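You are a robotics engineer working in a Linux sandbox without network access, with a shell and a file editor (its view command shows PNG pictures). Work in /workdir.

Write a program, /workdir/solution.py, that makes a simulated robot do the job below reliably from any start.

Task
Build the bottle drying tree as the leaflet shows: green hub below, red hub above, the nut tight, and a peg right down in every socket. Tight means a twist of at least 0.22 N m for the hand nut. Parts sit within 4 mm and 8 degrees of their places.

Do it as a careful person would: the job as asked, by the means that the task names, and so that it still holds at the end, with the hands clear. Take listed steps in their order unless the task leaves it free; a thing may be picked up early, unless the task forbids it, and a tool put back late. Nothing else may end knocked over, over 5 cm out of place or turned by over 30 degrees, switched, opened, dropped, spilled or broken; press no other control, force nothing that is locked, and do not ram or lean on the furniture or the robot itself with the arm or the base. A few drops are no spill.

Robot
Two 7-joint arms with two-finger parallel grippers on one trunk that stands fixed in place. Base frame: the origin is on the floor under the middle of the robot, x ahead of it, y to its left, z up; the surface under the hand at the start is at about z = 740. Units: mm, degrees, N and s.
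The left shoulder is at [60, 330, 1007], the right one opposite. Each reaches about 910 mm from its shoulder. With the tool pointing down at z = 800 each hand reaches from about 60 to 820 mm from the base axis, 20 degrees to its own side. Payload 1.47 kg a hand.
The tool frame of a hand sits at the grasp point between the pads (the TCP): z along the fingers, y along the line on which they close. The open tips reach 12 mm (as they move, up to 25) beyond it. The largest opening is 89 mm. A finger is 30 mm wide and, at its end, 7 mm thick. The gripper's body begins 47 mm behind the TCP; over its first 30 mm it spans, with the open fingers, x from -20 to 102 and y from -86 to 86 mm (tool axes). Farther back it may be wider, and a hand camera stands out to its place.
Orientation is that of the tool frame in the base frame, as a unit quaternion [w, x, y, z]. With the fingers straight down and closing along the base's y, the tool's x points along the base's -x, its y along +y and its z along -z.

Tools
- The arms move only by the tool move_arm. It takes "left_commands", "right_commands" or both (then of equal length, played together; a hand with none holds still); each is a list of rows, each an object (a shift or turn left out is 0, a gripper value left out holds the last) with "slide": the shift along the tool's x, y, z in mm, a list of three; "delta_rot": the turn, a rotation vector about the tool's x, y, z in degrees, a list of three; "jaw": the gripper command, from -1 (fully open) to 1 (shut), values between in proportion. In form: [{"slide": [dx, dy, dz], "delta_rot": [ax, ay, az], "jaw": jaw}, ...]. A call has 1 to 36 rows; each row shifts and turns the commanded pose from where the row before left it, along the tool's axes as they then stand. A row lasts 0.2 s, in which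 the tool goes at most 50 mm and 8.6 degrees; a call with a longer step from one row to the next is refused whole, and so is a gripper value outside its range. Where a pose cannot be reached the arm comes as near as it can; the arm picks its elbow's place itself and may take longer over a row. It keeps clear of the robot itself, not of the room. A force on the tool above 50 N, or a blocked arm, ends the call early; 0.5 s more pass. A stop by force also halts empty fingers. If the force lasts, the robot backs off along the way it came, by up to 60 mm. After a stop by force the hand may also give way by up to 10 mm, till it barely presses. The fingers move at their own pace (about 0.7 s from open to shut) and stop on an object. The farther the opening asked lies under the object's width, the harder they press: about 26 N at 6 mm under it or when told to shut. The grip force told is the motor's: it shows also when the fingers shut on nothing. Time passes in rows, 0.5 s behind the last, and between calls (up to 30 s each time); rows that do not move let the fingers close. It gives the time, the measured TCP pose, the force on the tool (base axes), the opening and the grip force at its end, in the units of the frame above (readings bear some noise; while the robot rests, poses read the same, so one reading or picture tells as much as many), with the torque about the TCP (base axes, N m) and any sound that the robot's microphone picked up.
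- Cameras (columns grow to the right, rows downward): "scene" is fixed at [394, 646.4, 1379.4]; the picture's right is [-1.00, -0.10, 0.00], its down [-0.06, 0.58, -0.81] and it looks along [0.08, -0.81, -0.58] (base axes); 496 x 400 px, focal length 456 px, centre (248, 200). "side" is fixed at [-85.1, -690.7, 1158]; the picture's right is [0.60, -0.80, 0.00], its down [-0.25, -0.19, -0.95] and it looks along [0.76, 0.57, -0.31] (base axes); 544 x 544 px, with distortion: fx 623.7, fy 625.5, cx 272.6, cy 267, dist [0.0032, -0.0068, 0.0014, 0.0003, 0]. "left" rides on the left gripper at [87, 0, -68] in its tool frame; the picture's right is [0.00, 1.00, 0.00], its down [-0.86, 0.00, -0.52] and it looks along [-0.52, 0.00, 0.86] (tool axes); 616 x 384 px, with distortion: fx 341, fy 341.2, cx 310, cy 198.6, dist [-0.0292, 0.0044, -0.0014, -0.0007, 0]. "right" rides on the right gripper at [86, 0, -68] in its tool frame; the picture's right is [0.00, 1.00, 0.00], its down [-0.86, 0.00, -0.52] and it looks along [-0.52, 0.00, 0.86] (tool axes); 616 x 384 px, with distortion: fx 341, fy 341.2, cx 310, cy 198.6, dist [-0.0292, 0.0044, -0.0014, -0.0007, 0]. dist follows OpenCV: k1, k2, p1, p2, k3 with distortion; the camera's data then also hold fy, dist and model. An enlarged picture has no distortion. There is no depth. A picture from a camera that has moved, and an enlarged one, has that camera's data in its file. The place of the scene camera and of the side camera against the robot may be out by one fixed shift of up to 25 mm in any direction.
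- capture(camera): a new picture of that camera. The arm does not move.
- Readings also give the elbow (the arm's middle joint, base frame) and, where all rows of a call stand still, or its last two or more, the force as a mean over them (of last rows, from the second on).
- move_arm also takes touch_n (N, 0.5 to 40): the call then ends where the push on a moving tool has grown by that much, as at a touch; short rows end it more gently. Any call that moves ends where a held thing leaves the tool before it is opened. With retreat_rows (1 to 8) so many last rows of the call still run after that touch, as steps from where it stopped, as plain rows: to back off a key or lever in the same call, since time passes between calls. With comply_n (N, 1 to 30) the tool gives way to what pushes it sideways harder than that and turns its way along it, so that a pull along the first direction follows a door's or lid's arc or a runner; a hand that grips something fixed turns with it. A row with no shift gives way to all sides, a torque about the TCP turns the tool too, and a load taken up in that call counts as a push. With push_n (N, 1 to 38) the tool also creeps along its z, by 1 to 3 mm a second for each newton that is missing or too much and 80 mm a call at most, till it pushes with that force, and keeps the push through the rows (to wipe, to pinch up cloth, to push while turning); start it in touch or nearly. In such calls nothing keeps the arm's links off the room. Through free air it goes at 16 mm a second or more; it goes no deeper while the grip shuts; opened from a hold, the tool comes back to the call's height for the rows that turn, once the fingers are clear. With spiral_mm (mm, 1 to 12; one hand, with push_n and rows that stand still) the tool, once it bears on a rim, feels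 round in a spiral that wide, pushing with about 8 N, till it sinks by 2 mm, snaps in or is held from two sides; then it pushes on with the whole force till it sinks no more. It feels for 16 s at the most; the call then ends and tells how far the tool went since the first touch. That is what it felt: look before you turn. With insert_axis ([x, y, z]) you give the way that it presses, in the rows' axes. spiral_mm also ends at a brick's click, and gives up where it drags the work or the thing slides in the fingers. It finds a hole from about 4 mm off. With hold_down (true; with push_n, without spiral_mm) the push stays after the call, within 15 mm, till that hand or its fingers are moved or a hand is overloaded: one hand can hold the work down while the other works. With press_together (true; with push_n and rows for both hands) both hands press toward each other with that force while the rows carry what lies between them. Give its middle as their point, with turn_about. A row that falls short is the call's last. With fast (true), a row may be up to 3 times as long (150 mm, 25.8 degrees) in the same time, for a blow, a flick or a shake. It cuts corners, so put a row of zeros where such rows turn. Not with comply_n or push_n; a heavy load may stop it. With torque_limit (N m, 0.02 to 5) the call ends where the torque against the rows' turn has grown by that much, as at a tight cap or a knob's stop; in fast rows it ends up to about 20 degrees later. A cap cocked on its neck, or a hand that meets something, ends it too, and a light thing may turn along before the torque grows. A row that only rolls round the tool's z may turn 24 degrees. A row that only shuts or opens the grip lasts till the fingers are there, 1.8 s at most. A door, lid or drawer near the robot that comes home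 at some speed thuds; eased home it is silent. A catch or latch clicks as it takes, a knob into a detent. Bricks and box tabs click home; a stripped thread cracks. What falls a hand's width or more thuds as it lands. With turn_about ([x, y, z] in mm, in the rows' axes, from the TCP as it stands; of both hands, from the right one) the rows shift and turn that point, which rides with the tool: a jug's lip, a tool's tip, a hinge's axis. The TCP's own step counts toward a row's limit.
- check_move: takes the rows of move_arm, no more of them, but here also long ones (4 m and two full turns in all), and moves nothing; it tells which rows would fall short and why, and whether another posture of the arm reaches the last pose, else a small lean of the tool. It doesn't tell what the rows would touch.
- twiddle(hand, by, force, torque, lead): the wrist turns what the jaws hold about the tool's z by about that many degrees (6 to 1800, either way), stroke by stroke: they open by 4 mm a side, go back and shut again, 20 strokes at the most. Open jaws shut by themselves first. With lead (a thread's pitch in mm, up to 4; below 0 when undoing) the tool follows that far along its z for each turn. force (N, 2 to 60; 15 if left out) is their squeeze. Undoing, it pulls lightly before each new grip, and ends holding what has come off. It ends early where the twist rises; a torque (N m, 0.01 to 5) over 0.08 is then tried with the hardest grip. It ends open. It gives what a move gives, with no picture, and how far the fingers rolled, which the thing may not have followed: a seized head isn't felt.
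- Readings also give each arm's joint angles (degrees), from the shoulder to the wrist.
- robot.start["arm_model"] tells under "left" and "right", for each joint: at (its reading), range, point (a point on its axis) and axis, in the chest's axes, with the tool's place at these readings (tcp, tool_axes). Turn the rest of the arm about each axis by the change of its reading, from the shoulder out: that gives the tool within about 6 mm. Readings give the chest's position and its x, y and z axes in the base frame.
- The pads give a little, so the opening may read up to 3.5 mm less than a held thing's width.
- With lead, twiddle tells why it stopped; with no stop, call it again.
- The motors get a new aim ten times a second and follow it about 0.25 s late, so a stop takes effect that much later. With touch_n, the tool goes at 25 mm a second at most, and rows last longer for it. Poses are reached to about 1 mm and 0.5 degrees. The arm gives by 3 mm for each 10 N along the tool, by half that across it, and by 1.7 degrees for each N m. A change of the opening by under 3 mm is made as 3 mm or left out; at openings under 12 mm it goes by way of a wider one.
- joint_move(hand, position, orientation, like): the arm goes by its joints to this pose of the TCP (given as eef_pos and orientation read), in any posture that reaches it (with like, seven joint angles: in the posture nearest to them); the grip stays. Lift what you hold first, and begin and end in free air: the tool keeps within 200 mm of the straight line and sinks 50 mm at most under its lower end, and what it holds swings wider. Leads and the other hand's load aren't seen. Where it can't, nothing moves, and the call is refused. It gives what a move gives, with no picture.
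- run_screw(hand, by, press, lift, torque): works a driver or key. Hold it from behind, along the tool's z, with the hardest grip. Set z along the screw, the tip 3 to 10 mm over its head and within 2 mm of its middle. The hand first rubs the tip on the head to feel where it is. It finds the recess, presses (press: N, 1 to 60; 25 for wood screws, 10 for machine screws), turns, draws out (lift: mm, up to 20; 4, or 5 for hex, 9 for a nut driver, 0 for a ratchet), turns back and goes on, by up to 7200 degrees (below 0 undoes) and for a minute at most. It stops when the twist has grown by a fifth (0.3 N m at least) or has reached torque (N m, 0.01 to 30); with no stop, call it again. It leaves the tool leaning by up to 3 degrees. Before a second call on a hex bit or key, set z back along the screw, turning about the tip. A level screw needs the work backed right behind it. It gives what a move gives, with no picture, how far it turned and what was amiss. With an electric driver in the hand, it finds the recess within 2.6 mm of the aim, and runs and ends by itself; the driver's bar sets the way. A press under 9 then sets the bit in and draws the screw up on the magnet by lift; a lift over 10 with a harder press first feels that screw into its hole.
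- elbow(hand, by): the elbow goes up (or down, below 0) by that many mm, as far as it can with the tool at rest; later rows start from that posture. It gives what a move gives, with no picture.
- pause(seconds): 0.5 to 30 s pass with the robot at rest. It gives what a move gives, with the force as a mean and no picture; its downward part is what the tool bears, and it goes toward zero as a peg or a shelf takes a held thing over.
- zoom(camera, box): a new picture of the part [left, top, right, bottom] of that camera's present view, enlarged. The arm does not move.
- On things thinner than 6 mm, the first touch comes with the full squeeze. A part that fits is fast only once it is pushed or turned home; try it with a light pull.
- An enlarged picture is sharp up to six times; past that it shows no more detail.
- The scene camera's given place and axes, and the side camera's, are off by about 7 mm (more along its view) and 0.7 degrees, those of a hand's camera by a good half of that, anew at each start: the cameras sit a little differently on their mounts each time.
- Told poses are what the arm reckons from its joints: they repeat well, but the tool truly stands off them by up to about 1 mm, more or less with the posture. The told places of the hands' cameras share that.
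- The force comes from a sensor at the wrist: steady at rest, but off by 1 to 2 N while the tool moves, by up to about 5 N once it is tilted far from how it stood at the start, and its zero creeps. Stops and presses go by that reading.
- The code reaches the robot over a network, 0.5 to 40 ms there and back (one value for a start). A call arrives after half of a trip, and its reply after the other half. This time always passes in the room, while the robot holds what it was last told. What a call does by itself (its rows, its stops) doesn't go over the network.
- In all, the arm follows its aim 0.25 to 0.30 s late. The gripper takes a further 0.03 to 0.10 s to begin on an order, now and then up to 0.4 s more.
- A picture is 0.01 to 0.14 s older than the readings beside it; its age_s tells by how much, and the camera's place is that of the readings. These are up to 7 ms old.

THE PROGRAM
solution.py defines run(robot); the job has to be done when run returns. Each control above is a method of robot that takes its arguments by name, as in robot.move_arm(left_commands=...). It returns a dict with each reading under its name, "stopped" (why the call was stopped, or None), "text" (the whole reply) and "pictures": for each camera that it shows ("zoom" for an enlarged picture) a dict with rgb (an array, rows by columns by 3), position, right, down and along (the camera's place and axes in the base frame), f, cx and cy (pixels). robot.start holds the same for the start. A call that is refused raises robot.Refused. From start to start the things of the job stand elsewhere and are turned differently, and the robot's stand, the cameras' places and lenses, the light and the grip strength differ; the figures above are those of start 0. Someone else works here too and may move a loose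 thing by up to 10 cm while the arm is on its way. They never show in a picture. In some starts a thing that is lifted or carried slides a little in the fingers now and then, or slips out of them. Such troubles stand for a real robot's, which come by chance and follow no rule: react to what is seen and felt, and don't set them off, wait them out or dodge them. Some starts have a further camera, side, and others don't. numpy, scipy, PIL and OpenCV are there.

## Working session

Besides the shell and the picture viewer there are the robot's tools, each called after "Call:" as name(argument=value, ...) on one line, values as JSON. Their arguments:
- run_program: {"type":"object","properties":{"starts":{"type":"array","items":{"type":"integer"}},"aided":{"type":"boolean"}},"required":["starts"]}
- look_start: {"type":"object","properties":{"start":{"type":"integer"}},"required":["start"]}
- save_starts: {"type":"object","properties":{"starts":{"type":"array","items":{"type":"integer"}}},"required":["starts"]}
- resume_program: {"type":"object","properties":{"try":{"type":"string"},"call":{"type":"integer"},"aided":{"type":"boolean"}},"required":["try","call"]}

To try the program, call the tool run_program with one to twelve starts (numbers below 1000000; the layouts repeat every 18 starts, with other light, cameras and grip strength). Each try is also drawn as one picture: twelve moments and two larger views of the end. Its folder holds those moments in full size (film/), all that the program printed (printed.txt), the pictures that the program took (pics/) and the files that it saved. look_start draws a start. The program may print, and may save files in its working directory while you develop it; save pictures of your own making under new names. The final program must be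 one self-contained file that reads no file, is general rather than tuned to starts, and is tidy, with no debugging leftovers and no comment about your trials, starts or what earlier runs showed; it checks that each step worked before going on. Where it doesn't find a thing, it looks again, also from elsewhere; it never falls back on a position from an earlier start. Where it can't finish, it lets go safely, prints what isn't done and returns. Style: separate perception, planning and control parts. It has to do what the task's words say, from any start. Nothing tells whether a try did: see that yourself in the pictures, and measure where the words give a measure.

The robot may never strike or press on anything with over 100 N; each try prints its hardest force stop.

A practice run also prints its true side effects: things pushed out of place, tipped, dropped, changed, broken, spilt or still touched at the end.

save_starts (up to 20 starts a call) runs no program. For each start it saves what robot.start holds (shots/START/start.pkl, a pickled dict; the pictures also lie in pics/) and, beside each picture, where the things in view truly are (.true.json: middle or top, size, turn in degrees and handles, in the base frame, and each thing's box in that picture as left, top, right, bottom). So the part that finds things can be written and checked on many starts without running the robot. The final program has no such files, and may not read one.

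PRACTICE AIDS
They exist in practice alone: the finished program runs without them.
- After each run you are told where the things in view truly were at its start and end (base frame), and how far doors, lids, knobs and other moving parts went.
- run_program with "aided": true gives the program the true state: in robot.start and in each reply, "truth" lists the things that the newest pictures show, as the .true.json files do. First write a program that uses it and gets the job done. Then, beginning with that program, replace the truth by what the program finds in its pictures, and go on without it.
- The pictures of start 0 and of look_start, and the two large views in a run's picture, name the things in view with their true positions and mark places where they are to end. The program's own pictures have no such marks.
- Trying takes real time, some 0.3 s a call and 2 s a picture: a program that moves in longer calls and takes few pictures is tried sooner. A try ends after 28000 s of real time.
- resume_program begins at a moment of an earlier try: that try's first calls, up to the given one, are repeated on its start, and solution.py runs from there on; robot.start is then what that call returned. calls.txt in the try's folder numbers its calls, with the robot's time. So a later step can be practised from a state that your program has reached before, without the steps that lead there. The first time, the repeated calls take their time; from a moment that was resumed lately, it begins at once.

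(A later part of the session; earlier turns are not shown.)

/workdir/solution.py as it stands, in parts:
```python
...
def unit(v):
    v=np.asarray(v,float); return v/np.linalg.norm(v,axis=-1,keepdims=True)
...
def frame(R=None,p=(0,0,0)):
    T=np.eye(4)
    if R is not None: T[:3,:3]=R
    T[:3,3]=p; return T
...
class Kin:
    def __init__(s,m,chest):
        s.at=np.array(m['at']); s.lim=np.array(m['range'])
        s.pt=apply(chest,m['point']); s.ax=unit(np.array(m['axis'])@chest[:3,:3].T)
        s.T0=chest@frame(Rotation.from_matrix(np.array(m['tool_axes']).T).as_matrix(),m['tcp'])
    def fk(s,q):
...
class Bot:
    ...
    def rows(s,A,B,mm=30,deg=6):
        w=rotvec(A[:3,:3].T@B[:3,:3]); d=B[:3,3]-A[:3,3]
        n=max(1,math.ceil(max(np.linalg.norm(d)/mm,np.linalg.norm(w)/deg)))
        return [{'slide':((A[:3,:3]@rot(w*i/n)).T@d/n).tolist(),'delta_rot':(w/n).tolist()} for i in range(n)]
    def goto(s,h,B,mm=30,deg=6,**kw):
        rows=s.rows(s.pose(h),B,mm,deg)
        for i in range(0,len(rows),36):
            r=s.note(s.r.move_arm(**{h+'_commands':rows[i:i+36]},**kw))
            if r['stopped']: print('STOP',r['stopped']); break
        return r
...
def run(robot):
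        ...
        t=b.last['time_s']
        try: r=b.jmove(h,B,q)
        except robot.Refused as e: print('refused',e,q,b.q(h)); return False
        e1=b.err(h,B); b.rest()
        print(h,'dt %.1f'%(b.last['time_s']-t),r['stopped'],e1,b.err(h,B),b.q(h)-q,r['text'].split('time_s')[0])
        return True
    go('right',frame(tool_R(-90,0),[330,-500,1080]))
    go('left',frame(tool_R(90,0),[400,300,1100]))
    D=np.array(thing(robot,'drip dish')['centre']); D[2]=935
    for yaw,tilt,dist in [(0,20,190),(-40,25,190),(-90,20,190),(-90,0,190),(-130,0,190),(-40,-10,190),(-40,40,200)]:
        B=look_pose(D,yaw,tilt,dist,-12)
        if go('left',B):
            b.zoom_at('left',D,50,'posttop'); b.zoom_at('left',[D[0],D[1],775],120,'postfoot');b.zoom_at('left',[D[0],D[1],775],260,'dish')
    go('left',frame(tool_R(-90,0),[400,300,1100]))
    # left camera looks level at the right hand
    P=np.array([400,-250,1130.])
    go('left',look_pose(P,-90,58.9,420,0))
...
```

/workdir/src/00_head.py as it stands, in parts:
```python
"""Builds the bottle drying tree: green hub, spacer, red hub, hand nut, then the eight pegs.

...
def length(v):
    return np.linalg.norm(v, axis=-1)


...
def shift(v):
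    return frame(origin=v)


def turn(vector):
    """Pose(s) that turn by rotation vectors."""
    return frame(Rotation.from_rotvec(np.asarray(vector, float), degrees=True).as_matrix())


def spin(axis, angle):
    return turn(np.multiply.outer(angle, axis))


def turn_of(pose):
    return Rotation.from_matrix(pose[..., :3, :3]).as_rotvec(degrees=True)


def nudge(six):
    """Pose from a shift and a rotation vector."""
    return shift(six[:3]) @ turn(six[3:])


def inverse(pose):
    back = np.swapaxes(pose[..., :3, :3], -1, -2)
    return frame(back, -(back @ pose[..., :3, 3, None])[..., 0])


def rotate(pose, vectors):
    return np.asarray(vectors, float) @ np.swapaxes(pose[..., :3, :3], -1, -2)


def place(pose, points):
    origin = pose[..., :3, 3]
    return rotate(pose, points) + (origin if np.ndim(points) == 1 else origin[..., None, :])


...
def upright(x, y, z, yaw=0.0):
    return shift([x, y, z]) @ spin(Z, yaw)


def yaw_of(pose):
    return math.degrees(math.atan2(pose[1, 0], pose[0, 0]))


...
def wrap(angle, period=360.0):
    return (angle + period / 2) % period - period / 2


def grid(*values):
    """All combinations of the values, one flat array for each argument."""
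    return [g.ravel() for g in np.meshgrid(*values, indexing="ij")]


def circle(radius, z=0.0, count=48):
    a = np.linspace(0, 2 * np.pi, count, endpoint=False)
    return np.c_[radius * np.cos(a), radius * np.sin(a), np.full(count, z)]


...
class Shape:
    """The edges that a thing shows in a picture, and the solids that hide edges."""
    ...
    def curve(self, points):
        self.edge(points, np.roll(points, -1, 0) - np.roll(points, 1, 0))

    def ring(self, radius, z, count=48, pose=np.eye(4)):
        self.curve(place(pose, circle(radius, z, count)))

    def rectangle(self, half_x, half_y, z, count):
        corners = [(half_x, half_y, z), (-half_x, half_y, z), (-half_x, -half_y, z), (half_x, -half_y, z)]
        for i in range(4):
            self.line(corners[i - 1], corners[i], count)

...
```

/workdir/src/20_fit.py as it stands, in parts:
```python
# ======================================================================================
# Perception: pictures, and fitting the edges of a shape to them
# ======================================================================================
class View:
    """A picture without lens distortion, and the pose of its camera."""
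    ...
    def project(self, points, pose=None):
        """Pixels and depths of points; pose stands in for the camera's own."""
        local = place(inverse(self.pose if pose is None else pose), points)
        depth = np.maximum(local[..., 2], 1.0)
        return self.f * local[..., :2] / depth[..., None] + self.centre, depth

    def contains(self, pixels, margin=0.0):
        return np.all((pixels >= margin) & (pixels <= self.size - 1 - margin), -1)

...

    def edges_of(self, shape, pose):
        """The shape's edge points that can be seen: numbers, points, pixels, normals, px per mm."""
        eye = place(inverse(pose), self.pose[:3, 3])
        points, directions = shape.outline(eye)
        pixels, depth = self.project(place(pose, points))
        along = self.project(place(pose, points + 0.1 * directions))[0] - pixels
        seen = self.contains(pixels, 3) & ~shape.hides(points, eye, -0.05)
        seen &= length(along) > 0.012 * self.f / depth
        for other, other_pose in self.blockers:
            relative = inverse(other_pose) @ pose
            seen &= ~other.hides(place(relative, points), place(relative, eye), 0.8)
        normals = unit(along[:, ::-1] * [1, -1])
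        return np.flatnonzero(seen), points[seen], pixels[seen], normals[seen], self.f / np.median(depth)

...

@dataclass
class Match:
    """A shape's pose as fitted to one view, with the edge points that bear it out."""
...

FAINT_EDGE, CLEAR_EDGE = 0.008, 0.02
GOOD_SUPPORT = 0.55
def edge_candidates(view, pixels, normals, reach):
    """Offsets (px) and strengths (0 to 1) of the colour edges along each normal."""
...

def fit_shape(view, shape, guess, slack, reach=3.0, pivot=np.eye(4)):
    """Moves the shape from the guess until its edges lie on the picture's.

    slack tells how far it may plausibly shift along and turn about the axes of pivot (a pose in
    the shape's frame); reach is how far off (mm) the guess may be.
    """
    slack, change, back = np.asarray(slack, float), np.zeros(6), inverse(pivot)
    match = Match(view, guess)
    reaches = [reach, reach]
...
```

View /tmp/a.png

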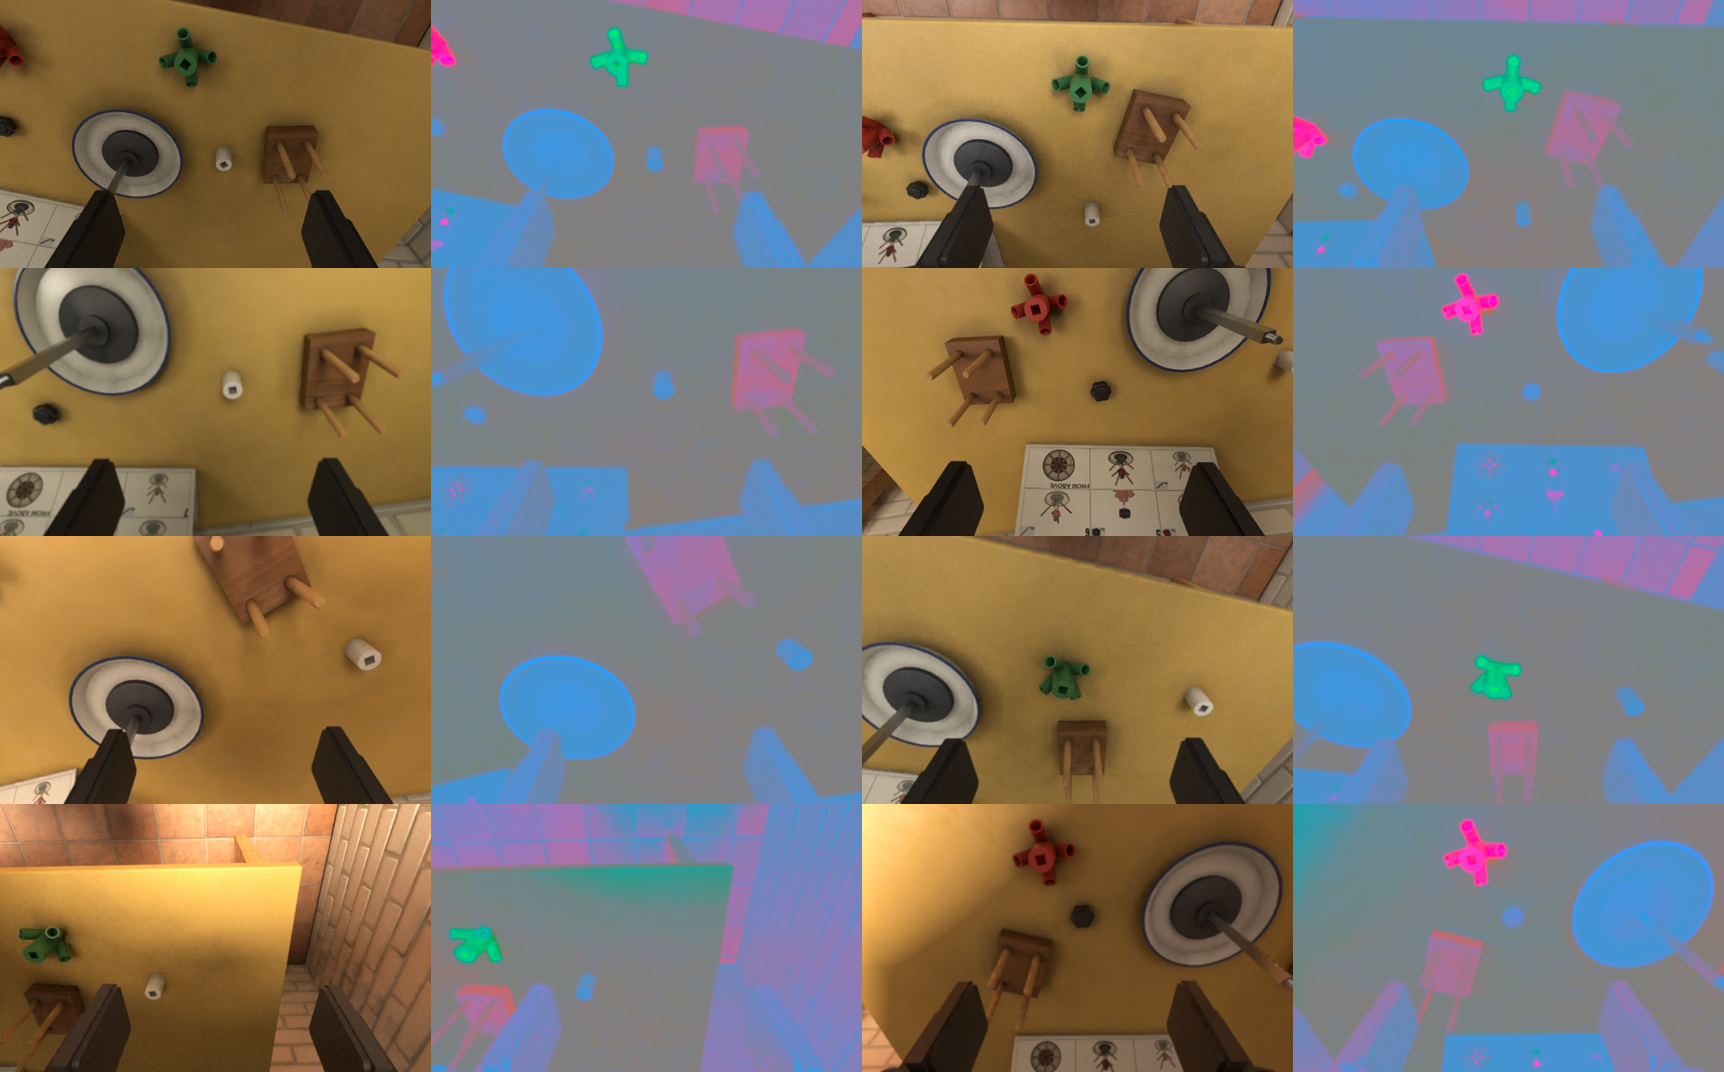

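```bash
cd /workdir/src; cat > 10_parts.py <<'E'
# ======================================================================================
# The parts and the hand. A part's frame sits in the middle of its underside, z up.
# ======================================================================================

TABLE_Z = 740.0
COLLAR_Z, SHOULDER_Z, STUD_Z = 34.0, 192.5, 207.0
HUB_HEIGHT, SPACER_HEIGHT, NUT_HEIGHT, PEG_LENGTH = 60.0, 40.0, 23.0, 120.0
HALF_BORE, HALF_POST, THREAD_PITCH = 6.35, 5.85, 1.25
SOCKET_DEPTH, HOLE_DEPTH = 30.0, 25.0
BLOCK_HOLES = [shift([x, y, 5.0]) for x, y in zip(*grid([-25.0, 25.0], [-40.0, 40.0]))]
SEAT_Z = {"green hub": COLLAR_Z, "spacer": COLLAR_Z + HUB_HEIGHT,
          "red hub": COLLAR_Z + HUB_HEIGHT + SPACER_HEIGHT, "nut": COLLAR_Z + 2 * HUB_HEIGHT + SPACER_HEIGHT}


@dataclass(eq=False)
class Kind:
    """What is known of a kind of part; balls (x, y, z, radius) stand for it in collision checks."""
    name: str
    shape: Shape
    balls: np.ndarray
    period: float = 360.0
    width: float = 0.0
    height: float = 0.0
    mouths: list = field(default_factory=list)


def balls_at(centres, radius):
    return np.c_[np.atleast_2d(centres), np.full(len(np.atleast_2d(centres)), radius)]


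def column(radius, low, high, count, pose=np.eye(4)):
    return balls_at(place(pose, np.outer(np.linspace(low, high, count), Z)), radius)


def make_hub(name, first_socket):
    mouths = [spin(Z, first_socket + 90 * i) @ shift([37.5, 0, 34.5]) @ spin(Y, 42.0) for i in range(4)]
    shape, balls = Shape(), [column(16, 8, 52, 4)]
    shape.rod(16, 0, HUB_HEIGHT)
    shape.ring(16, HUB_HEIGHT)
    shape.ring(16, 0)
    shape.rectangle(HALF_BORE, HALF_BORE, HUB_HEIGHT, 8)
    for mouth in mouths:
        shape.rod(9.75, -30, 0, 10, mouth)
        shape.rod(9.75, -36, -29, 0, mouth)
        shape.ring(9.75, 0, 24, mouth)
        shape.ring(7.5, 0, 20, mouth)
        balls += [column(10, -22, -8, 3, mouth), balls_at(place(mouth, circle(7.5, -2.5, 6)), 3.5)]
    return Kind(name, shape, np.vstack(balls), 90, 32.0, HUB_HEIGHT, mouths)


def make_spacer():
    shape = Shape()
    shape.rod(15, 0, SPACER_HEIGHT, 20)
    shape.ring(15, 0)
    shape.ring(15, SPACER_HEIGHT)
    shape.rectangle(HALF_BORE, HALF_BORE, SPACER_HEIGHT, 10)
    return Kind("spacer", shape, column(15.5, 8, 32, 3), 90, 30.0, SPACER_HEIGHT)


def make_nut():
    shape = Shape()
    lobes = 18.15 + 1.57 * np.cos(6 * np.linspace(0, 2 * np.pi, 96, endpoint=False))
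    shape.curve(circle(lobes, 20.2, 96))
    shape.curve(circle(lobes, 7.4, 96))
    shape.ring(12.05, NUT_HEIGHT, 24)
    shape.rod(16.3, 7.4, 20.2, 0)
    shape.rod(11, 0, 22.5, 0)
    for i in range(6):
        shape.rod(4, 7.4, 20.2, 0, spin(Z, 60 * i) @ shift([15.5, 0, 0]))
    return Kind("nut", shape, balls_at(circle(8, 12, 6), 12), 60, 35.0, NUT_HEIGHT)


def make_peg():
    shape = Shape()
    shape.rod(5.6, 3.3, PEG_LENGTH - 3.3, 40)
    for end, inward in ((0, 3.3), (PEG_LENGTH, -3.3)):
        shape.ring(3.9, end, 24)
        shape.ring(5.6, end + inward, 24)
    return Kind("peg", shape, column(6, 5, PEG_LENGTH - 5, 12), 360, 11.2, PEG_LENGTH)


def make_block():
    shape = Shape()
    shape.box(45, 60, 0, 30, 6, 24)
    shape.rectangle(45, 60, 0, 12)
    for hole in BLOCK_HOLES:
        shape.ring(6.7, HOLE_DEPTH, 12, hole)
    centres = np.transpose(grid(np.linspace(-32, 32, 4), np.linspace(-47, 47, 5), [16]))
    return Kind("block", shape, balls_at(centres, 18), 180, 90.0, 30.0)


def post_shape():
    shape = Shape()
    shape.box(HALF_POST, HALF_POST, COLLAR_Z, SHOULDER_Z, 70, 8)
    shape.rod(4, SHOULDER_Z, STUD_Z - 2, 8)
    shape.ring(3, STUD_Z, 16)
    return shape


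def make_dish():
    shape = Shape()
    shape.ring(104.5, 29.8, 120)
    shape.ring(100.4, 27.9, 120)
    shape.ring(54.6, 21.6, 60)
    shape.rod(8.5, COLLAR_Z, STUD_Z, 0)
    balls = [balls_at(circle(100, 24, 44), 8), balls_at(circle(42, 10, 12), 14), column(20, 16, 16, 1),
             column(8.5, 40, 188, 20), column(4.5, 196, 203, 2)]
    return Kind("dish", shape, np.vstack(balls), 90, 210.0, STUD_Z)


LEAFLET_WIDTH, LEAFLET_TOP = 420.0, np.array([175.0, 0, 265.0])


def make_leaflet():
    """Its frame is in the middle of its foot edge; it leans back along x."""
    across, up = grid(np.linspace(-0.5, 0.5, 15), np.linspace(0, 1, 12))
    sheet = np.outer(across, LEAFLET_WIDTH * Y) + np.outer(up, LEAFLET_TOP)
    return Kind("leaflet", Shape(), balls_at(sheet + [10, 0, -7], 25))


GREEN_HUB, RED_HUB = make_hub("green hub", 45), make_hub("red hub", 0)
SPACER, NUT, PEG, BLOCK, DISH, LEAFLET = (make_spacer(), make_nut(), make_peg(), make_block(), make_dish(),
                                          make_leaflet())
POST = post_shape()


class Thing:
    """A part, and where it is believed to be: in the base frame, or riding on a holder."""

    def __init__(self, kind, local, holder=None):
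        self.kind, self.local, self.holder = kind, local, holder

    @property
    def pose(self):
        return self.local if self.holder is None else self.holder.pose @ self.local

    def put(self, pose, holder=None):
        self.local, self.holder = (pose if holder is None else inverse(holder.pose) @ pose), holder

    def balls(self, pose=None):
        return np.c_[place(self.pose if pose is None else pose, self.kind.balls[:, :3]), self.kind.balls[:, 3]]


FULL_OPENING = 89.0
FINGERS_DOWN = frame(np.diag([-1.0, 1.0, -1.0]))


def tip_reach(opening):
    """How far the finger tips stand out beyond the TCP."""
    return math.sqrt(53 ** 2 - (opening / 2 - 10) ** 2) - 28


def finger_boxes(opening):
    """Pad, back and knuckle of the finger on the tool's +y side."""
    gap, tip = opening / 2, tip_reach(opening)
    return [Box([-15, gap, tip - 41], [15, gap + 7, tip]), Box([-8.5, gap, tip - 41], [8.5, gap + 14, tip - 10]),
            Box([-14, gap + 1, -47], [14, gap + 17, tip - 38])]


def hand_boxes(opening):
    """The hand's +y half; all but the finger are padded."""
    body = [([-7, opening / 2, -90], [7, 57 + 0.34 * opening, tip_reach(opening) - 52]),
            ([-23, 0, -80], [32, 52, -47]), ([-38, 0, -185], [38, 56, -80]), ([-57, 0, -120], [-33, 17, -84]),
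            ([74, 0, -101], [110, 14, -66]), ([35, 0, -130], [85, 6, -88])]
    return finger_boxes(opening) + [Box(np.subtract(low, 2), np.add(high, 2)) for low, high in body]


def fingers_shape(opening):
    shape = Shape()
    for box in finger_boxes(opening):
        shape.solids += [box, Box(box.low * [1, -1, 1], box.high * [1, -1, 1])]
    return shape


E
cat > 40_plan.py <<'E'
# ======================================================================================
# Planning: postures, clearances, routes and paths
# ======================================================================================

EASY_POSTURE = np.array([0, -20, 0, 120, 0, 80, 0.0])


class Kinematics:
    """One arm's joints; every method works on many postures at once."""

    def __init__(self, model, chest):
        self.at = np.array(model["at"], float)
        self.points, self.axes = place(chest, model["point"]), unit(rotate(chest, model["axis"]))
        self.tool = chest @ frame(Rotation.from_matrix(np.transpose(model["tool_axes"])).as_matrix(), model["tcp"])
        low, high = np.transpose(model["range"])
        self.low = np.maximum(low + 12, [-140, -100, -130, 28, -150, -70, -180])
        self.high = np.minimum(high - 12, [140, 100, 130, 162, 150, 135, 180])
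        self.shoulder = self.points[0]

    def forward(self, joints):
        """Tool poses, and a point on and the direction of each joint's axis."""
        angles = np.radians(np.atleast_2d(joints) - self.at)[..., None, None]
        axes, origin = np.tile(np.eye(3), (len(angles), 1, 1)), np.zeros((len(angles), 3))
        points, directions = [], []
        for i in range(7):
            points.append(axes @ self.points[i] + origin)
            directions.append(axes @ self.axes[i])
            cross = np.cross(np.eye(3), self.axes[i])
            axes = axes @ (np.eye(3) + np.sin(angles[:, i]) * cross + (1 - np.cos(angles[:, i])) * (cross @ cross))
            origin = points[-1] - axes @ self.points[i]
        return frame(axes, origin) @ self.tool, np.stack(points, 1), np.stack(directions, 1)

    def slopes(self, joints):
        tools, points, directions = self.forward(joints)
        return tools, np.concatenate([np.cross(directions, tools[:, None, :3, 3] - points) / 300, directions], 2)

    def solve(self, targets, joints, rounds=30):
        """Postures near the given ones that reach the targets, and which of them do."""
        joints, active = np.array(joints, float), np.arange(len(targets))
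        for _ in range(rounds):
            tools, slopes = self.slopes(joints[active])
            error = np.c_[(targets[active, :3, 3] - tools[:, :3, 3]) / 300,
                          np.radians(turn_of(targets[active] @ inverse(tools)))]
            short = np.abs(error).max(1) > 1e-3
            active, error, slopes = active[short], error[short], slopes[short]
            if not len(active):
                break
            stiffness = np.swapaxes(slopes, 1, 2) @ slopes + 2e-3 * np.eye(6)
            step = np.degrees(slopes @ np.linalg.solve(stiffness, error[..., None]))[..., 0]
            joints[active] += step * np.minimum(1, 20 / (np.abs(step[:, :6]).max(1, keepdims=True) + 1e-9))
            joints[:, :6] = np.clip(joints[:, :6], self.low[:6], self.high[:6])
        return joints, ~np.isin(np.arange(len(targets)), active)

    def first_guess(self, targets, swivel):
        wrists = place(targets, [0, 0, -250.0]) - self.shoulder
        joints = np.tile(EASY_POSTURE, (len(targets), 1))
        joints[:, 0] = np.sign(self.axes[0, 2]) * np.degrees(np.arctan2(wrists[:, 1], wrists[:, 0])) - swivel
        joints[:, 1:3] = 10, swivel
        tools, _, directions = self.forward(joints)
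        rest = inverse(tools) @ targets
        roll = np.degrees(np.arctan2(rest[:, 1, 0] - rest[:, 0, 1], rest[:, 0, 0] + rest[:, 1, 1]))
        joints[:, 6] = roll * np.sign(np.sum(directions[:, 6] * tools[:, :3, 2], 1))
        return joints

    def strain(self, joints):
        """Grows toward joint limits, a stretched arm and a twisted posture."""
        room = np.minimum(joints - self.low, self.high - joints)
        weakest = np.linalg.svd(self.slopes(joints)[1], compute_uv=False)[:, -1]
        return (np.sum(np.maximum(0, 1 - room / 25) ** 2, 1) + 2 * np.maximum(0, 1 - weakest / 0.25) ** 2
                + (joints[:, 2] / 120) ** 2 + (joints[:, 4] / 150) ** 2 + np.where(room.min(1) < 0, np.inf, 0))

    def link_balls(self, joints):
        """Centres of balls along the arm, from the flange to the shoulder, and their radii."""
        tools, points, directions = self.forward(joints)
        wrist, elbow = points[:, 4], points[:, 3]
        forearm = directions[:, 4] * np.sum((elbow - wrist) * directions[:, 4], 1, keepdims=True)
        centres = [place(tools, [0, 0, -200.0]), place(tools, [0, 0, -255.0]), wrist, wrist + 0.2 * forearm,
                   wrist + 0.4 * forearm, wrist + 0.6 * forearm, (wrist + 0.6 * forearm + elbow) / 2, elbow,
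                   (2 * elbow + points[:, 0]) / 3, (elbow + 2 * points[:, 0]) / 3]
        return tools, np.stack(centres, 1), np.array([50, 55, 65, 60, 55, 60, 75, 80, 70, 70.0])


def distances(points, balls):
    """Distances from points (any leading shape) to the nearest of the balls."""
    if not len(balls):
        return np.full(points.shape[:-1], np.inf)
    flat, centres = points.reshape(-1, 3), balls[:, :3]
    squares = np.sum(flat ** 2, 1)[:, None] - 2 * flat @ centres.T + np.sum(centres ** 2, 1)
    return (np.sqrt(np.maximum(squares, 0)) - balls[:, 3]).min(1).reshape(points.shape[:-1])


class Obstacles:
    """What an arm has to keep clear of: balls, planes (normal, offset) and its own foot."""

    def __init__(self, balls, planes=(), foot=np.zeros((0, 4))):
        self.balls, self.planes, self.foot = balls, list(planes), foot

    def above_planes(self, points):
        heights = [points @ normal - offset for normal, offset in self.planes]
        return np.min(heights + [np.full(points.shape[:-1], np.inf)], 0)

    def ball_clearance(self, centres, radii):
        return (np.minimum(distances(centres, self.balls), self.above_planes(centres)) - radii).min(-1)

    def hand_clearance(self, tools, opening):
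        """The hand's distance from everything at each tool pose; it is exact up to 50 mm."""
        boxes, balls = hand_boxes(opening), np.vstack([self.balls, self.foot])
        corners = np.vstack([box.corners() * [1, side, 1] for box in boxes for side in (1, -1)])
        clearance = np.minimum(self.above_planes(place(tools, corners)).min(1), 50.0)
        local = place(inverse(tools), balls[:, :3])
        local[..., 1] = np.abs(local[..., 1])
        outside = np.maximum(corners.min(0) - local, local - corners.max(0)).max(2) - balls[:, 3]
        which, near = np.nonzero(outside < 50)
        local = local[which, near]
        gaps = [length(np.maximum(0, np.maximum(box.low - local, local - box.high))) for box in boxes]
        np.minimum.at(clearance, which, np.min(gaps, 0) - balls[near, 3])
        return clearance

    def clearance(self, kinematics, joints, opening, load=None):
        """Clearance of arm, hand and load (balls in the tool's frame) in each posture."""
        tools, centres, radii = kinematics.link_balls(joints)
        hand = place(tools, [[0, 0, 0], [90, 0, -85], [0, 0, -100.0]])
        folded = length(hand[:, :, None] - centres[:, None, 4:]).min((1, 2)) - 110
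        gaps = [self.hand_clearance(tools, opening), self.ball_clearance(centres, radii + 10), folded,
                (distances(centres[:, :4], self.foot) - radii[:4]).min(1)]
        if load is not None:
            carried = place(tools, load[:, :3])
            gaps += [self.ball_clearance(carried, load[:, 3]), (distances(carried, self.foot) - load[:, 3]).min(1)]
        return np.min(gaps, 0)


def rate_routes(kinematics, routes, opening, obstacles, load=None, margin=1.5):
    """Costs of routes (lists of tool poses) and the posture in which to enter each.

    A route is entered from free air at its first pose, with the load; its last pose is the tightest.
    """
    costs, entries = np.full(len(routes), np.inf), np.zeros((len(routes), 7))
    in_reach = length(place(routes, [0, 0, -250.0]) - kinematics.shoulder).max(1) < 735
    chosen = np.flatnonzero(in_reach)
    chosen = chosen[obstacles.hand_clearance(routes[chosen, -1], opening) > margin]
    if not len(chosen):
        return costs, entries
    joints = np.vstack([kinematics.first_guess(routes[chosen, -1], swivel) for swivel in (0, -55, 55)])
    chosen = np.tile(chosen, 3)
    worst = np.zeros(len(chosen))
    for stop in reversed(range(routes.shape[1])):
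        joints, reached = kinematics.solve(routes[chosen, stop], joints)
        if stop == routes.shape[1] - 1:
            joints[:, 6] = wrap(joints[:, 6])
        clearance = obstacles.clearance(kinematics, joints, opening, None if stop else load)
        worst = np.maximum(worst, kinematics.strain(joints) + 1.5 * np.maximum(0, 1 - clearance / 15) ** 2)
        keep = reached & np.isfinite(worst) & (clearance > (margin if stop else 6))
        chosen, joints, worst = chosen[keep], joints[keep], worst[keep]
        if not len(chosen):
            return costs, entries
    for i in np.argsort(-worst):
        costs[chosen[i]], entries[chosen[i]] = worst[i], joints[i]
    return costs, entries


def joint_paths(kinematics, start, goal, opening, obstacles, load=None):
    """Yields lists of postures that lead from start to goal through free air, short ones first."""
    ends = np.array([start, goal])
    end_points = kinematics.forward(ends)[0][:, :3, 3]
    end_gaps = obstacles.clearance(kinematics, ends, opening, load)

    def clear(joints):
        away = length(kinematics.forward(joints)[0][:, None, :3, 3] - end_points)
        needed = np.minimum(30, (np.minimum(end_gaps, 20) - 3 + 0.12 * away).min(1))
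        return obstacles.clearance(kinematics, joints, opening, load) >= needed

    def free(a, b):
        steps = np.linspace(a, b, 5 + int(np.abs((b - a) * [1, 1, 1, 1, 0.7, 0.7, 0.3]).sum() / 3))
        return clear(steps[2::5]).all() and clear(steps).all()

    if free(start, goal):
        yield [goal]
    random = np.random.default_rng(0)
    for count in (1, 2, 2):
        share = np.sort(random.uniform(-0.2, 1.2, (80, count, 1)).clip(0, 1), 1)
        vias = start + share * (goal - start) + random.normal(0, 12, (80, count, 7)) * random.random((80, 1, 1))
        vias = vias.reshape(-1, 7)
        raised = kinematics.forward(vias)[0]
        inward = (kinematics.shoulder + [330, 0, 0] - raised[:, :3, 3]) * [1, 1, 0]
        raised[:, :3, 3] += inward * random.uniform(0, 0.5, (len(vias), 1))
        raised[:, 2, 3] += random.uniform(20, np.maximum(60, TABLE_Z + 420 - raised[:, 2, 3]))
        vias = np.clip(kinematics.solve(raised, vias, 10)[0], kinematics.low, kinematics.high)
        vias = vias.reshape(80, count, 7)[clear(vias).reshape(80, count).all(1)]
        paths = [[start, *via, goal] for via in vias]
        for path in sorted(paths, key=lambda p: length(np.diff(p, axis=0)).sum())[:40]:
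            if all(free(a, b) for a, b in zip(path, path[1:])):
                yield path[1:]


def grips(height, azimuths, tilts, depth):
    """Tool poses in a part's frame: the pads' point at depth lies on the part's axis at height.

    A positive tilt raises the camera's side of the hand.
    """
    azimuths, tilts = grid(azimuths, tilts)
    return shift(height * Z) @ spin(Z, azimuths) @ FINGERS_DOWN @ spin(Y, tilts) @ shift(-depth * Z)


def twins(kind, step=15.0):
    """The turns about its own axis that leave a part looking the same."""
    return spin(Z, np.arange(0, 360, step if kind is PEG else kind.period))


def backed_off(tools, distance):
    return tools @ shift(-distance * Z)


E
cat > 50_control.py <<'E'
# ======================================================================================
# Control: one arm's motions and pictures
# ======================================================================================


class Setback(Exception):
    """A step did not work out; the message tells what was seen or felt."""


class Link:
    """The robot, with its newest readings."""

    def __init__(self, robot):
        self.robot, self.readings = robot, robot.start

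    def call(self, control, **arguments):
        try:
            reply = getattr(self.robot, control)(**arguments)
        except self.robot.Refused as refusal:
            raise Setback(f"{control} was refused: {refusal}") from refusal
        if "left_eef_pos" in reply:
            self.readings = reply
        return reply


def rows_between(start, goal, step, degrees=6.0):
    """Rows of move_arm for a straight way."""
    way, twist = goal[:3, 3] - start[:3, 3], turn_of(inverse(start) @ goal)
    count = max(1, math.ceil(max(length(way) / step, length(twist) / degrees)))
    return [{"slide": rotate(inverse(start @ turn(twist * i / count)), way / count).tolist(),
             "delta_rot": (twist / count).tolist()} for i in range(count)]


STILL = {"slide": [0, 0, 0]}


class Arm:
    """An arm with its gripper and camera."""

    def __init__(self, link, side):
        self.link, self.side = link, side
        start = link.robot.start
        chest = frame(np.transpose(start["chest axes"]), start["chest position"])
        self.kinematics = Kinematics(start["arm_model"][side], chest)
        self.correction = np.eye(4)
        self.rest()
        self.lens = self.look()
        self.told_mount = inverse(self.pose) @ self.lens.told

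    def reading(self, name):
        return np.array(self.link.readings[f"{self.side}_{name}"], float)

    @property
    def pose(self):
        return frame(Rotation.from_quat(np.roll(self.reading("orientation"), -1)).as_matrix(), self.reading("eef_pos"))

    @property
    def joints(self):
        return self.reading("joint angles")

    @property
    def opening(self):
        return float(self.reading("opening"))

    @property
    def mount(self):
        """The camera's pose in the tool's frame."""
        return self.told_mount @ self.correction

    def rest(self):
        """Lets the arm come to rest; gives the force on the tool."""
        self.link.call("pause", seconds=0.5)
        return self.reading("mean force")

    def run_rows(self, rows, **options):
        """Gives the reason why the arm stopped early, or None."""
        for first in range(0, len(rows), 36):
            reply = self.link.call("move_arm", **{f"{self.side}_commands": rows[first:first + 36]}, **options)
            if reply["stopped"]:
                return reply["stopped"]
        return None

    def line_to(self, goal, step=20.0, **options):
        return self.run_rows(rows_between(self.pose, goal, step), **options)

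    def settle_on(self, goal, step=15.0, within=0.25):
        """Goes straight to the goal through free air and trims what the arm falls short by."""
        for _ in range(4):
            stopped = self.run_rows(rows_between(self.pose, goal, step) + [STILL])
            rest = inverse(self.pose) @ goal
            miss = max(length(rest[:3, 3]), length(turn_of(rest)))
            if stopped or miss < within:
                break
        if stopped or miss > 2.0:
            raise Setback(f"the {self.side} hand stayed {miss:.1f} off its aim ({stopped})")

    def swing_to(self, joints):
        """Goes to a posture by the joints, in pieces short enough to keep to the planned way."""
        start = self.joints
        pieces = math.ceil(np.max(np.abs(joints - start) / [50, 50, 70, 50, 70, 70, 170]) + 1e-6)
        for posture in np.linspace(start, joints, pieces + 1)[1:]:
            tool = self.kinematics.forward(posture)[0][0]
            reply = self.link.call("joint_move", hand=self.side, position=tool[:3, 3].tolist(), like=posture.tolist(),
                                   orientation=np.roll(Rotation.from_matrix(tool[:3, :3]).as_quat(), 1).tolist())
            if reply["stopped"]:
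                raise Setback(f"the {self.side} arm was stopped: {reply['stopped']}")

    def open_to(self, opening):
        self.run_rows([{"jaw": float(np.clip(1 - 2 * opening / FULL_OPENING, -1, 1))}])

    def shut(self):
        self.open_to(0.0)

    def view_from(self, picture):
        view = View(picture, self.correction)
        view.blockers.append((fingers_shape(self.opening), self.pose))
        return view

    def look(self):
        return self.view_from(self.link.call("capture", camera=self.side)["pictures"][self.side])

    def zoom_on(self, points, border=8.0):
        """An enlarged view of the points, with a border (mm) round them."""
        pixels, depths = self.lens.project(points, self.pose @ self.mount)
        border, size = border * self.lens.f / np.median(depths), self.lens.size
        low, high = np.clip(pixels.min(0) - border, 0, size), np.clip(pixels.max(0) + border, 0, size)
        half = size / 2 * np.clip(np.max((high - low) / size), 1 / 6, 0.95)
        middle = np.clip((low + high) / 2, half, size - half)
        box = np.r_[middle - half, middle + half].round(1).tolist()
        return self.view_from(self.link.call("zoom", camera=self.side, box=box)["pictures"]["zoom"])


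E
python3 - <<'E'
s=open('20_fit.py').read()
a=s.index('@dataclass\nclass Match'); b=s.index('FAINT_EDGE, CLEAR_EDGE')
s=s[:a]+s[b:]
a=s.index('def fit_shape')
s=s[:a]+'''def fit_shape(views, shape, guess, slack, reach=3.0, pivot=np.eye(4)):
    """Moves the shape from the guess until its edges lie on those in the views.

    slack tells how far it may plausibly shift along and turn about the axes of pivot (a pose in
    the shape's frame); reach is how far off (mm) the guess may be. Gives the pose and its support:
    the share of the shape's edges that the views bear out.
    """
    slack, change, support = np.asarray(slack, float), np.zeros(6), 0.0

    def pose_at(six):
        return guess @ pivot @ nudge(six) @ inverse(pivot)

    def clues(view, reach):
        points, pixels, normals, scale = view.edges_of(shape, pose_at(change))
        if len(points) < 12:
            return None
        span = max(reach * scale, 3.0)
        moved = [view.project(place(pose_at(change + d), points))[0] for d in 0.01 * np.eye(6)]
        slopes = np.sum((moved - pixels) * normals, 2).T / 0.01
        return (slopes, span, max(1.0, 0.25 * scale)) + edge_candidates(view, pixels, normals, span)

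    reaches = [reach, reach]
    while reaches[-1] > 0.6:
        reaches.append(reaches[-1] / 2)
    for reach in reaches:
        evidence, start = list(filter(None, (clues(view, reach) for view in views))), change
        if not evidence:
            return guess, 0.0
        for narrowing in (0.8, 0.6, 0.45, 0.35, 0.3, 0.3):
            stiffness, pull, found = np.diag(slack ** -2), -change / slack ** 2, []
            for slopes, span, tolerance, places, strengths in evidence:
                gaps, width = places - (slopes @ (change - start))[:, None], narrowing * span
                belief = strengths * np.exp(-0.5 * (gaps / width) ** 2)
                best = np.arange(len(gaps)), belief.argmax(1)
                weighted = slopes.T * belief[best] / (3 * width) ** 2
                stiffness, pull = stiffness + weighted @ slopes, pull + weighted @ gaps[best]
                found.append((belief[best] > 0) & (np.abs(gaps[best]) < tolerance))
            change, support = change + np.linalg.solve(stiffness, pull), np.concatenate(found).mean()
    return pose_at(change), support


def search_shape(view, shape, guesses, reach, grain=1.0):
    """Slides the outline of each guess over the picture, up to reach mm in steps of grain mm.

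    Gives each guess's best score, and the pixel at which its origin then lies.
    """
    outlines = [view.edges_of(shape, guess, -reach) for guess in guesses]
    shrink = min(1.0, 1 / (grain * outlines[0][3]))
    image = cv2.resize(view.rgb.astype(np.float32), None, fx=shrink, fy=shrink, interpolation=cv2.INTER_AREA)
    image = cv2.GaussianBlur(image, (0, 0), 0.7)
    across, down = (cv2.Sobel(image, cv2.CV_32F, *order) / 8 for order in ((1, 0), (0, 1)))
    change = np.array([length(math.cos(a) * across + math.sin(a) * down) for a in np.arange(12) * np.pi / 12])
    strongest = change.max(0) + 1e-6
    contrast = strongest / (length(image) + 40)
    evidence = (change / strongest) ** 8 * contrast ** 2 / (contrast ** 2 + CLEAR_EDGE ** 2)
    steps = math.ceil(reach * outlines[0][3] * shrink)
    pad = 2 * steps + 2
    evidence = np.pad(evidence, ((0, 0), (pad, pad), (pad, pad)), constant_values=0.2)
    windows = np.lib.stride_tricks.sliding_window_view(evidence, (2 * steps + 1,) * 2, (1, 2))
    scores, origins = np.zeros(len(guesses)), view.project(np.asarray(guesses)[:, :3, 3])[0]
    for i, (_, pixels, normals, _) in enumerate(outlines):
        if len(pixels) >= 12:
            corner = np.rint((pixels + 0.5) * shrink - 0.5).astype(int) + pad - steps
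            corner = np.clip(corner, 0, np.array(windows.shape[2:0:-1]) - 1)
            slant = np.rint(np.arctan2(normals[:, 1], normals[:, 0]) * 12 / np.pi).astype(int) % 12
            total = windows[slant, corner[:, 1], corner[:, 0]].mean(0)
            row, col = np.unravel_index(total.argmax(), total.shape)
            scores[i] = total[row, col]
            origins[i] += (np.array([col, row]) - steps) / shrink
    return scores, origins


'''
s=s.replace('''    def edges_of(self, shape, pose):
        """The shape's edge points that can be seen: numbers, points, pixels, normals, px per mm."""''','''    def edges_of(self, shape, pose, margin=0.5):
        """The shape's edge points in sight, margin mm inside the picture: points, pixels, normals, px per mm."""''')
s=s.replace('''        seen = self.contains(pixels, 3) & ~shape''','''        scale = self.f / np.median(depth)
        seen = self.contains(pixels, margin * scale) & ~shape''')
s=s.replace("return np.flatnonzero(seen), points[seen], pixels[seen], normals[seen], self.f / np.median(depth)","return points[seen], pixels[seen], normals[seen], scale")
open('20_fit.py','w').write(s)
E
cd ../dev; cat > dbg.py <<'E'

# ---------------- debugging (development only) ----------------
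import pickle, time, os
np.set_printoptions(precision=2,suppress=True,linewidth=200)
def six(T): return np.r_[T[:3,3],turn_of(T)]
_N=[0]; _CALLS=[0]
_call=Link.call
def _counted(self,control,**k):
    _CALLS[0]+=1
    r=_call(self,control,**k)
    return r
Link.call=_counted
def log(*a): print('[%d]'%_CALLS[0],*a,flush=True)
_fit=fit_shape
def fit_shape(views,shape,guess,slack,reach=3.0,pivot=np.eye(4)):
    pose,sup=_fit(views,shape,guess,slack,reach,pivot)
    name=next((k.name for k in (GREEN_HUB,RED_HUB,SPACER,NUT,PEG,BLOCK,DISH) if k.shape is shape),'post').replace(' ','')
    os.makedirs('fit',exist_ok=True); _N[0]+=1
    for j,v in enumerate(views):
        im=(255*(v.rgb/255)**0.7).astype('u1')
        for p in v.edges_of(shape,pose)[1]: cv2.circle(im,(int(p[0]*16),int(p[1]*16)),14,(0,255,255),-1,cv2.LINE_AA,4)
        cv2.putText(im,'%d %s %.2f'%(_N[0],name,sup),(5,20),0,0.7,(255,255,255),2)
        cv2.imwrite('fit/%03d_%d_%s.jpg'%(_N[0],j,name),im[...,::-1])
    log('   fit',_N[0],name,'sup %.2f'%sup,'at',pose[:3,3],'yaw %.1f'%yaw_of(pose),'d',six(inverse(guess@pivot)@pose@pivot))
    return pose,sup
E
cat > e3.py <<'E'
def run(robot):
    link=Link(robot); A={s:Arm(link,s) for s in('left','right')}
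    A['left'].correction=nudge([1.85,-2.77,-1.49,-0.46,-0.19,0.2]); A['right'].correction=nudge([-2.06,-2.84,-1.39,0.17,-0.05,0.57])
    K={'drip dish':DISH,'green hub':GREEN_HUB,'red hub':RED_HUB,'spacer':SPACER,'drying peg':PEG,'hand nut':NUT,'peg block':BLOCK}
    things=[Thing(K[t['name']],upright(*t['centre'][:2],t['foot_top_z'][0],t['yaw'])) for t in robot.start['truth'] if t['name'] in K]
    things.append(Thing(LEAFLET,upright(778,-366,740,-18)@shift([-96,0,0])))
    T={t.kind.name:t for t in things}
    def obst(a,skip=()):
        o=A['left' if a.side=='right' else 'right']; _,c,r=o.kinematics.link_balls(o.joints)
        return Obstacles(np.vstack([t.balls() for t in things if t not in skip and t.holder is not a]+[np.c_[c[0],r],balls_at(place(o.pose,[20,0,-70.]),110)]),[(Z,740)],column(70,-260,0,5,shift(a.kinematics.shoulder)))
    def load(a): return next((t.balls(t.local) for t in things if t.holder is a),None)
    def travel(a,q):
        p=next(joint_paths(a.kinematics,a.joints,q,a.opening,obst(a),load(a))); log('path',len(p),q)
        for w in p: a.swing_to(w)
    def park(a):
        g=(shift(a.kinematics.shoulder*[0,1.5,0]+[300,0,1100])@spin(Z,np.arange(0,360,30.))@FINGERS_DOWN)[:,None]
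        c,e=rate_routes(a.kinematics,g,a.opening,obst(a)); travel(a,e[(c+abs(e[:,6]-a.joints[6])/200).argmin()])
    def st(a,tag,r=None):
        f=a.rest(); log(tag,r,'pos',a.pose[:3,3],'F',f,'M',a.reading('moment'),'open',a.opening,a.reading('finger_force'))
    def truth(n): log([(t['centre'],t['yaw'],t['tilt'],t['foot_top_z']) for t in link.call('capture',camera='scene')['truth'] if t['name']==n])
    def pick(a,t,G,puts,opening):
        pk=t.pose@twins(t.kind)[None]@G[:,None]
        R=np.stack([backed_off(pk,70),backed_off(pk,35),shift(110*Z)@pk,pk],2)
        c,e=rate_routes(a.kinematics,R.reshape(-1,4,4,4),opening,obst(a)); c=c.reshape(len(G),-1)
        P=puts(G); c2,_=rate_routes(a.kinematics,P.reshape((-1,)+P.shape[2:]),opening,obst(a,[t])); c2=c2.reshape(len(G),-1)
        log('costs',c.min(1),c2.min(1))
        i=(c.min(1)+c2.min(1)).argmin(); j=c[i].argmin(); assert np.isfinite(c[i,j]+c2[i].min())
        a.open_to(opening); travel(a,e[i*c.shape[1]+j]); a.rest()
        v=a.zoom_on(t.balls()[:,:3],25); t.put(fit_shape([v],t.kind.shape,t.pose,[3,3,.3,.1,.1,.3])[0])
        a.settle_on(t.pose@twins(t.kind)[j]@G[i]); st(a,'around'); a.shut(); st(a,'shut'); t.put(t.pose,a)
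        a.line_to(shift(6*Z)@a.pose); st(a,'lift6')
        a.line_to(shift(120*Z)@a.pose); st(a,'lifted')
        P=puts(inverse(t.local)[None])[0]; c,e=rate_routes(a.kinematics,P,opening,obst(a),load(a)); j=c.argmin(); assert np.isfinite(c[j])
        travel(a,e[j]); a.rest()
        v=a.zoom_on(t.balls()[:,:3],20); t.put(fit_shape([v],t.kind.shape,t.pose,[2,.5,2,.5,3,.5],3,inverse(t.local))[0],a)
        return j
    for a in A.values(): park(a)
    dish=T['dish']
    for name,side,G in(('green hub','left',grips(58,[0,22,45,67],[-42,-48],10)),('spacer','left',grips(33,[0,22,45,67],[-36,-42],10)),('red hub','right',grips(57,[0,22,45,67],[0,-15],10)),('nut','right',grips(14,[0],[0],14))):
        a=A[side]; t=T[name]; op=t.kind.width+18
        def puts(G):
            s=dish.pose@shift(SEAT_Z[name]*Z)@twins(t.kind)[None]@G[:,None]; h=STUD_Z+15-SEAT_Z[name]
            return np.stack([shift(h*Z)@s,shift(h/2*Z)@s,backed_off(s,70),s],2)
        j=pick(a,t,G,puts,op); tw=twins(t.kind)[j]
        base=a.pose; vs=[]
        top=place(dish.pose,[[0,0,STUD_Z],[0,0,170.]])
        for dy in(-30,30):
            a.line_to(base@shift(dy*Y)); a.rest(); v=a.zoom_on(top); v.blockers+=[(x.kind.shape,x.pose) for x in things if x.holder is not None]; vs.append(v)
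        dish.put(fit_shape(vs,POST,dish.pose,[2,2,.5,.02,.02,1],2)[0])
        goal=lambda z: dish.pose@shift(z*Z)@tw@inverse(t.local)
        a.line_to(goal(STUD_Z+12)); a.settle_on(goal(STUD_Z+3)); log('miss',six(inverse(goal(STUD_Z+3))@a.pose)); st(a,'above')
        S=View(robot.start['pictures']['side']); c=S.project(top[0])[0]
        def side_pic(n): cv2.imwrite(n.replace(' ','')+'.png',link.call('zoom',camera='side',box=[c[0]-50,c[1]-50,c[0]+50,c[1]+50])['pictures']['zoom']['rgb'][...,::-1])
        side_pic(name)
        if name=='nut':
            r=a.line_to(goal(STUD_Z-10),1,touch_n=3); st(a,'touch',r); log('nut z',t.pose[2,3]-740); side_pic('nut2'); truth('hand nut')
            log(link.readings['text'])
            for k in range(6):
                r=link.call('twiddle',hand=side,by=360 if k==0 else 1800,force=25,torque=0.3,lead=1.25); log(r['stopped'],[l for l in r['text'].split('\n') if not l.startswith(('left','chest'))]); truth('hand nut'); truth('drip dish')
                if r['stopped']: break
            side_pic('nut3')
        else:
            r=a.line_to(goal(SHOULDER_Z-10),1,touch_n=4); st(a,'entry',r); log('z',t.pose[2,3]-740)
            if t.pose[2,3]-740>SHOULDER_Z-5:
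                r=link.call('move_arm',**{side+'_commands':[STILL]*2},push_n=6,spiral_mm=1.5,insert_axis=rotate(inverse(a.pose),-Z).tolist()); log(r['stopped'],r['text']); log('z',t.pose[2,3]-740)
            for z in np.linspace(SHOULDER_Z-10,SEAT_Z[name]+5,4)[1:]:
                r=a.line_to(goal(z),5,touch_n=10); st(a,'slide',r); log('miss',six(inverse(goal(z)@t.local)@t.pose))
            r=a.line_to(goal(SEAT_Z[name]-3),1,touch_n=4); st(a,'seat',r); log('z',t.pose[2,3]-740)
        a.open_to(op); t.put(dish.pose@shift(SEAT_Z[name]*Z)@tw,dish); a.line_to(backed_off(a.pose,70)); truth(name if name!='nut' else 'hand nut')
        if name in('spacer','nut'): park(a)
    a=A['left']; hub=T['green hub']
    for t,m in zip([x for x in things if x.kind is PEG and x.pose[1,3]>0],sorted(hub.kind.mouths,key=lambda m:-(hub.pose@m)[1,3])[:2]):
        def puts(G):
            s=twins(PEG)[None]@G[:,None]; M=hub.pose@m
            return np.stack([M@shift(25*Z)@s,backed_off(M@shift(-30*Z)@s,60),M@shift(-30*Z)@s],2)
        j=pick(a,t,grips(100,[0],[-30,-15,0,15,30],10),puts,30)
        v=a.zoom_on(hub.balls()[:,:3],15); v.blockers+=[(x.kind.shape,x.pose) for x in things if x.holder is not None and x is not hub]
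        hub.put(fit_shape([v],hub.kind.shape,hub.pose,[2,2,.5,.3,.3,3])[0],dish)
        goal=lambda z: hub.pose@m@shift(z*Z)@twins(PEG)[j]@inverse(t.local)
        a.settle_on(goal(3)); f0=a.rest()
        for z in range(0,-44,-3):
            r=a.line_to(goal(z),1.5); f=a.rest()-f0; log(z,r,six(inverse(hub.pose@m@twins(PEG)[j])@t.pose),rotate(inverse(hub.pose@m),f))
            if length(f)>16: break
        a.open_to(30); t.put(t.pose,dish); a.line_to(backed_off(a.pose,60)); truth('drying peg'); truth('drip dish')
    park(a)
E
cat > build.sh <<'E'
#!/bin/bash
# build.sh [extra dev files]: concatenates src and the extras into solution.py
cd /workdir; cat src/*.py > solution.py; for f in "$@"; do cat dev/$f >> solution.py; done; python3 -m py_compile solution.py && wc -l solution.py
E
chmod +x build.sh; ./build.sh dbg.py e3.py
```

```text
977 solution.py
```

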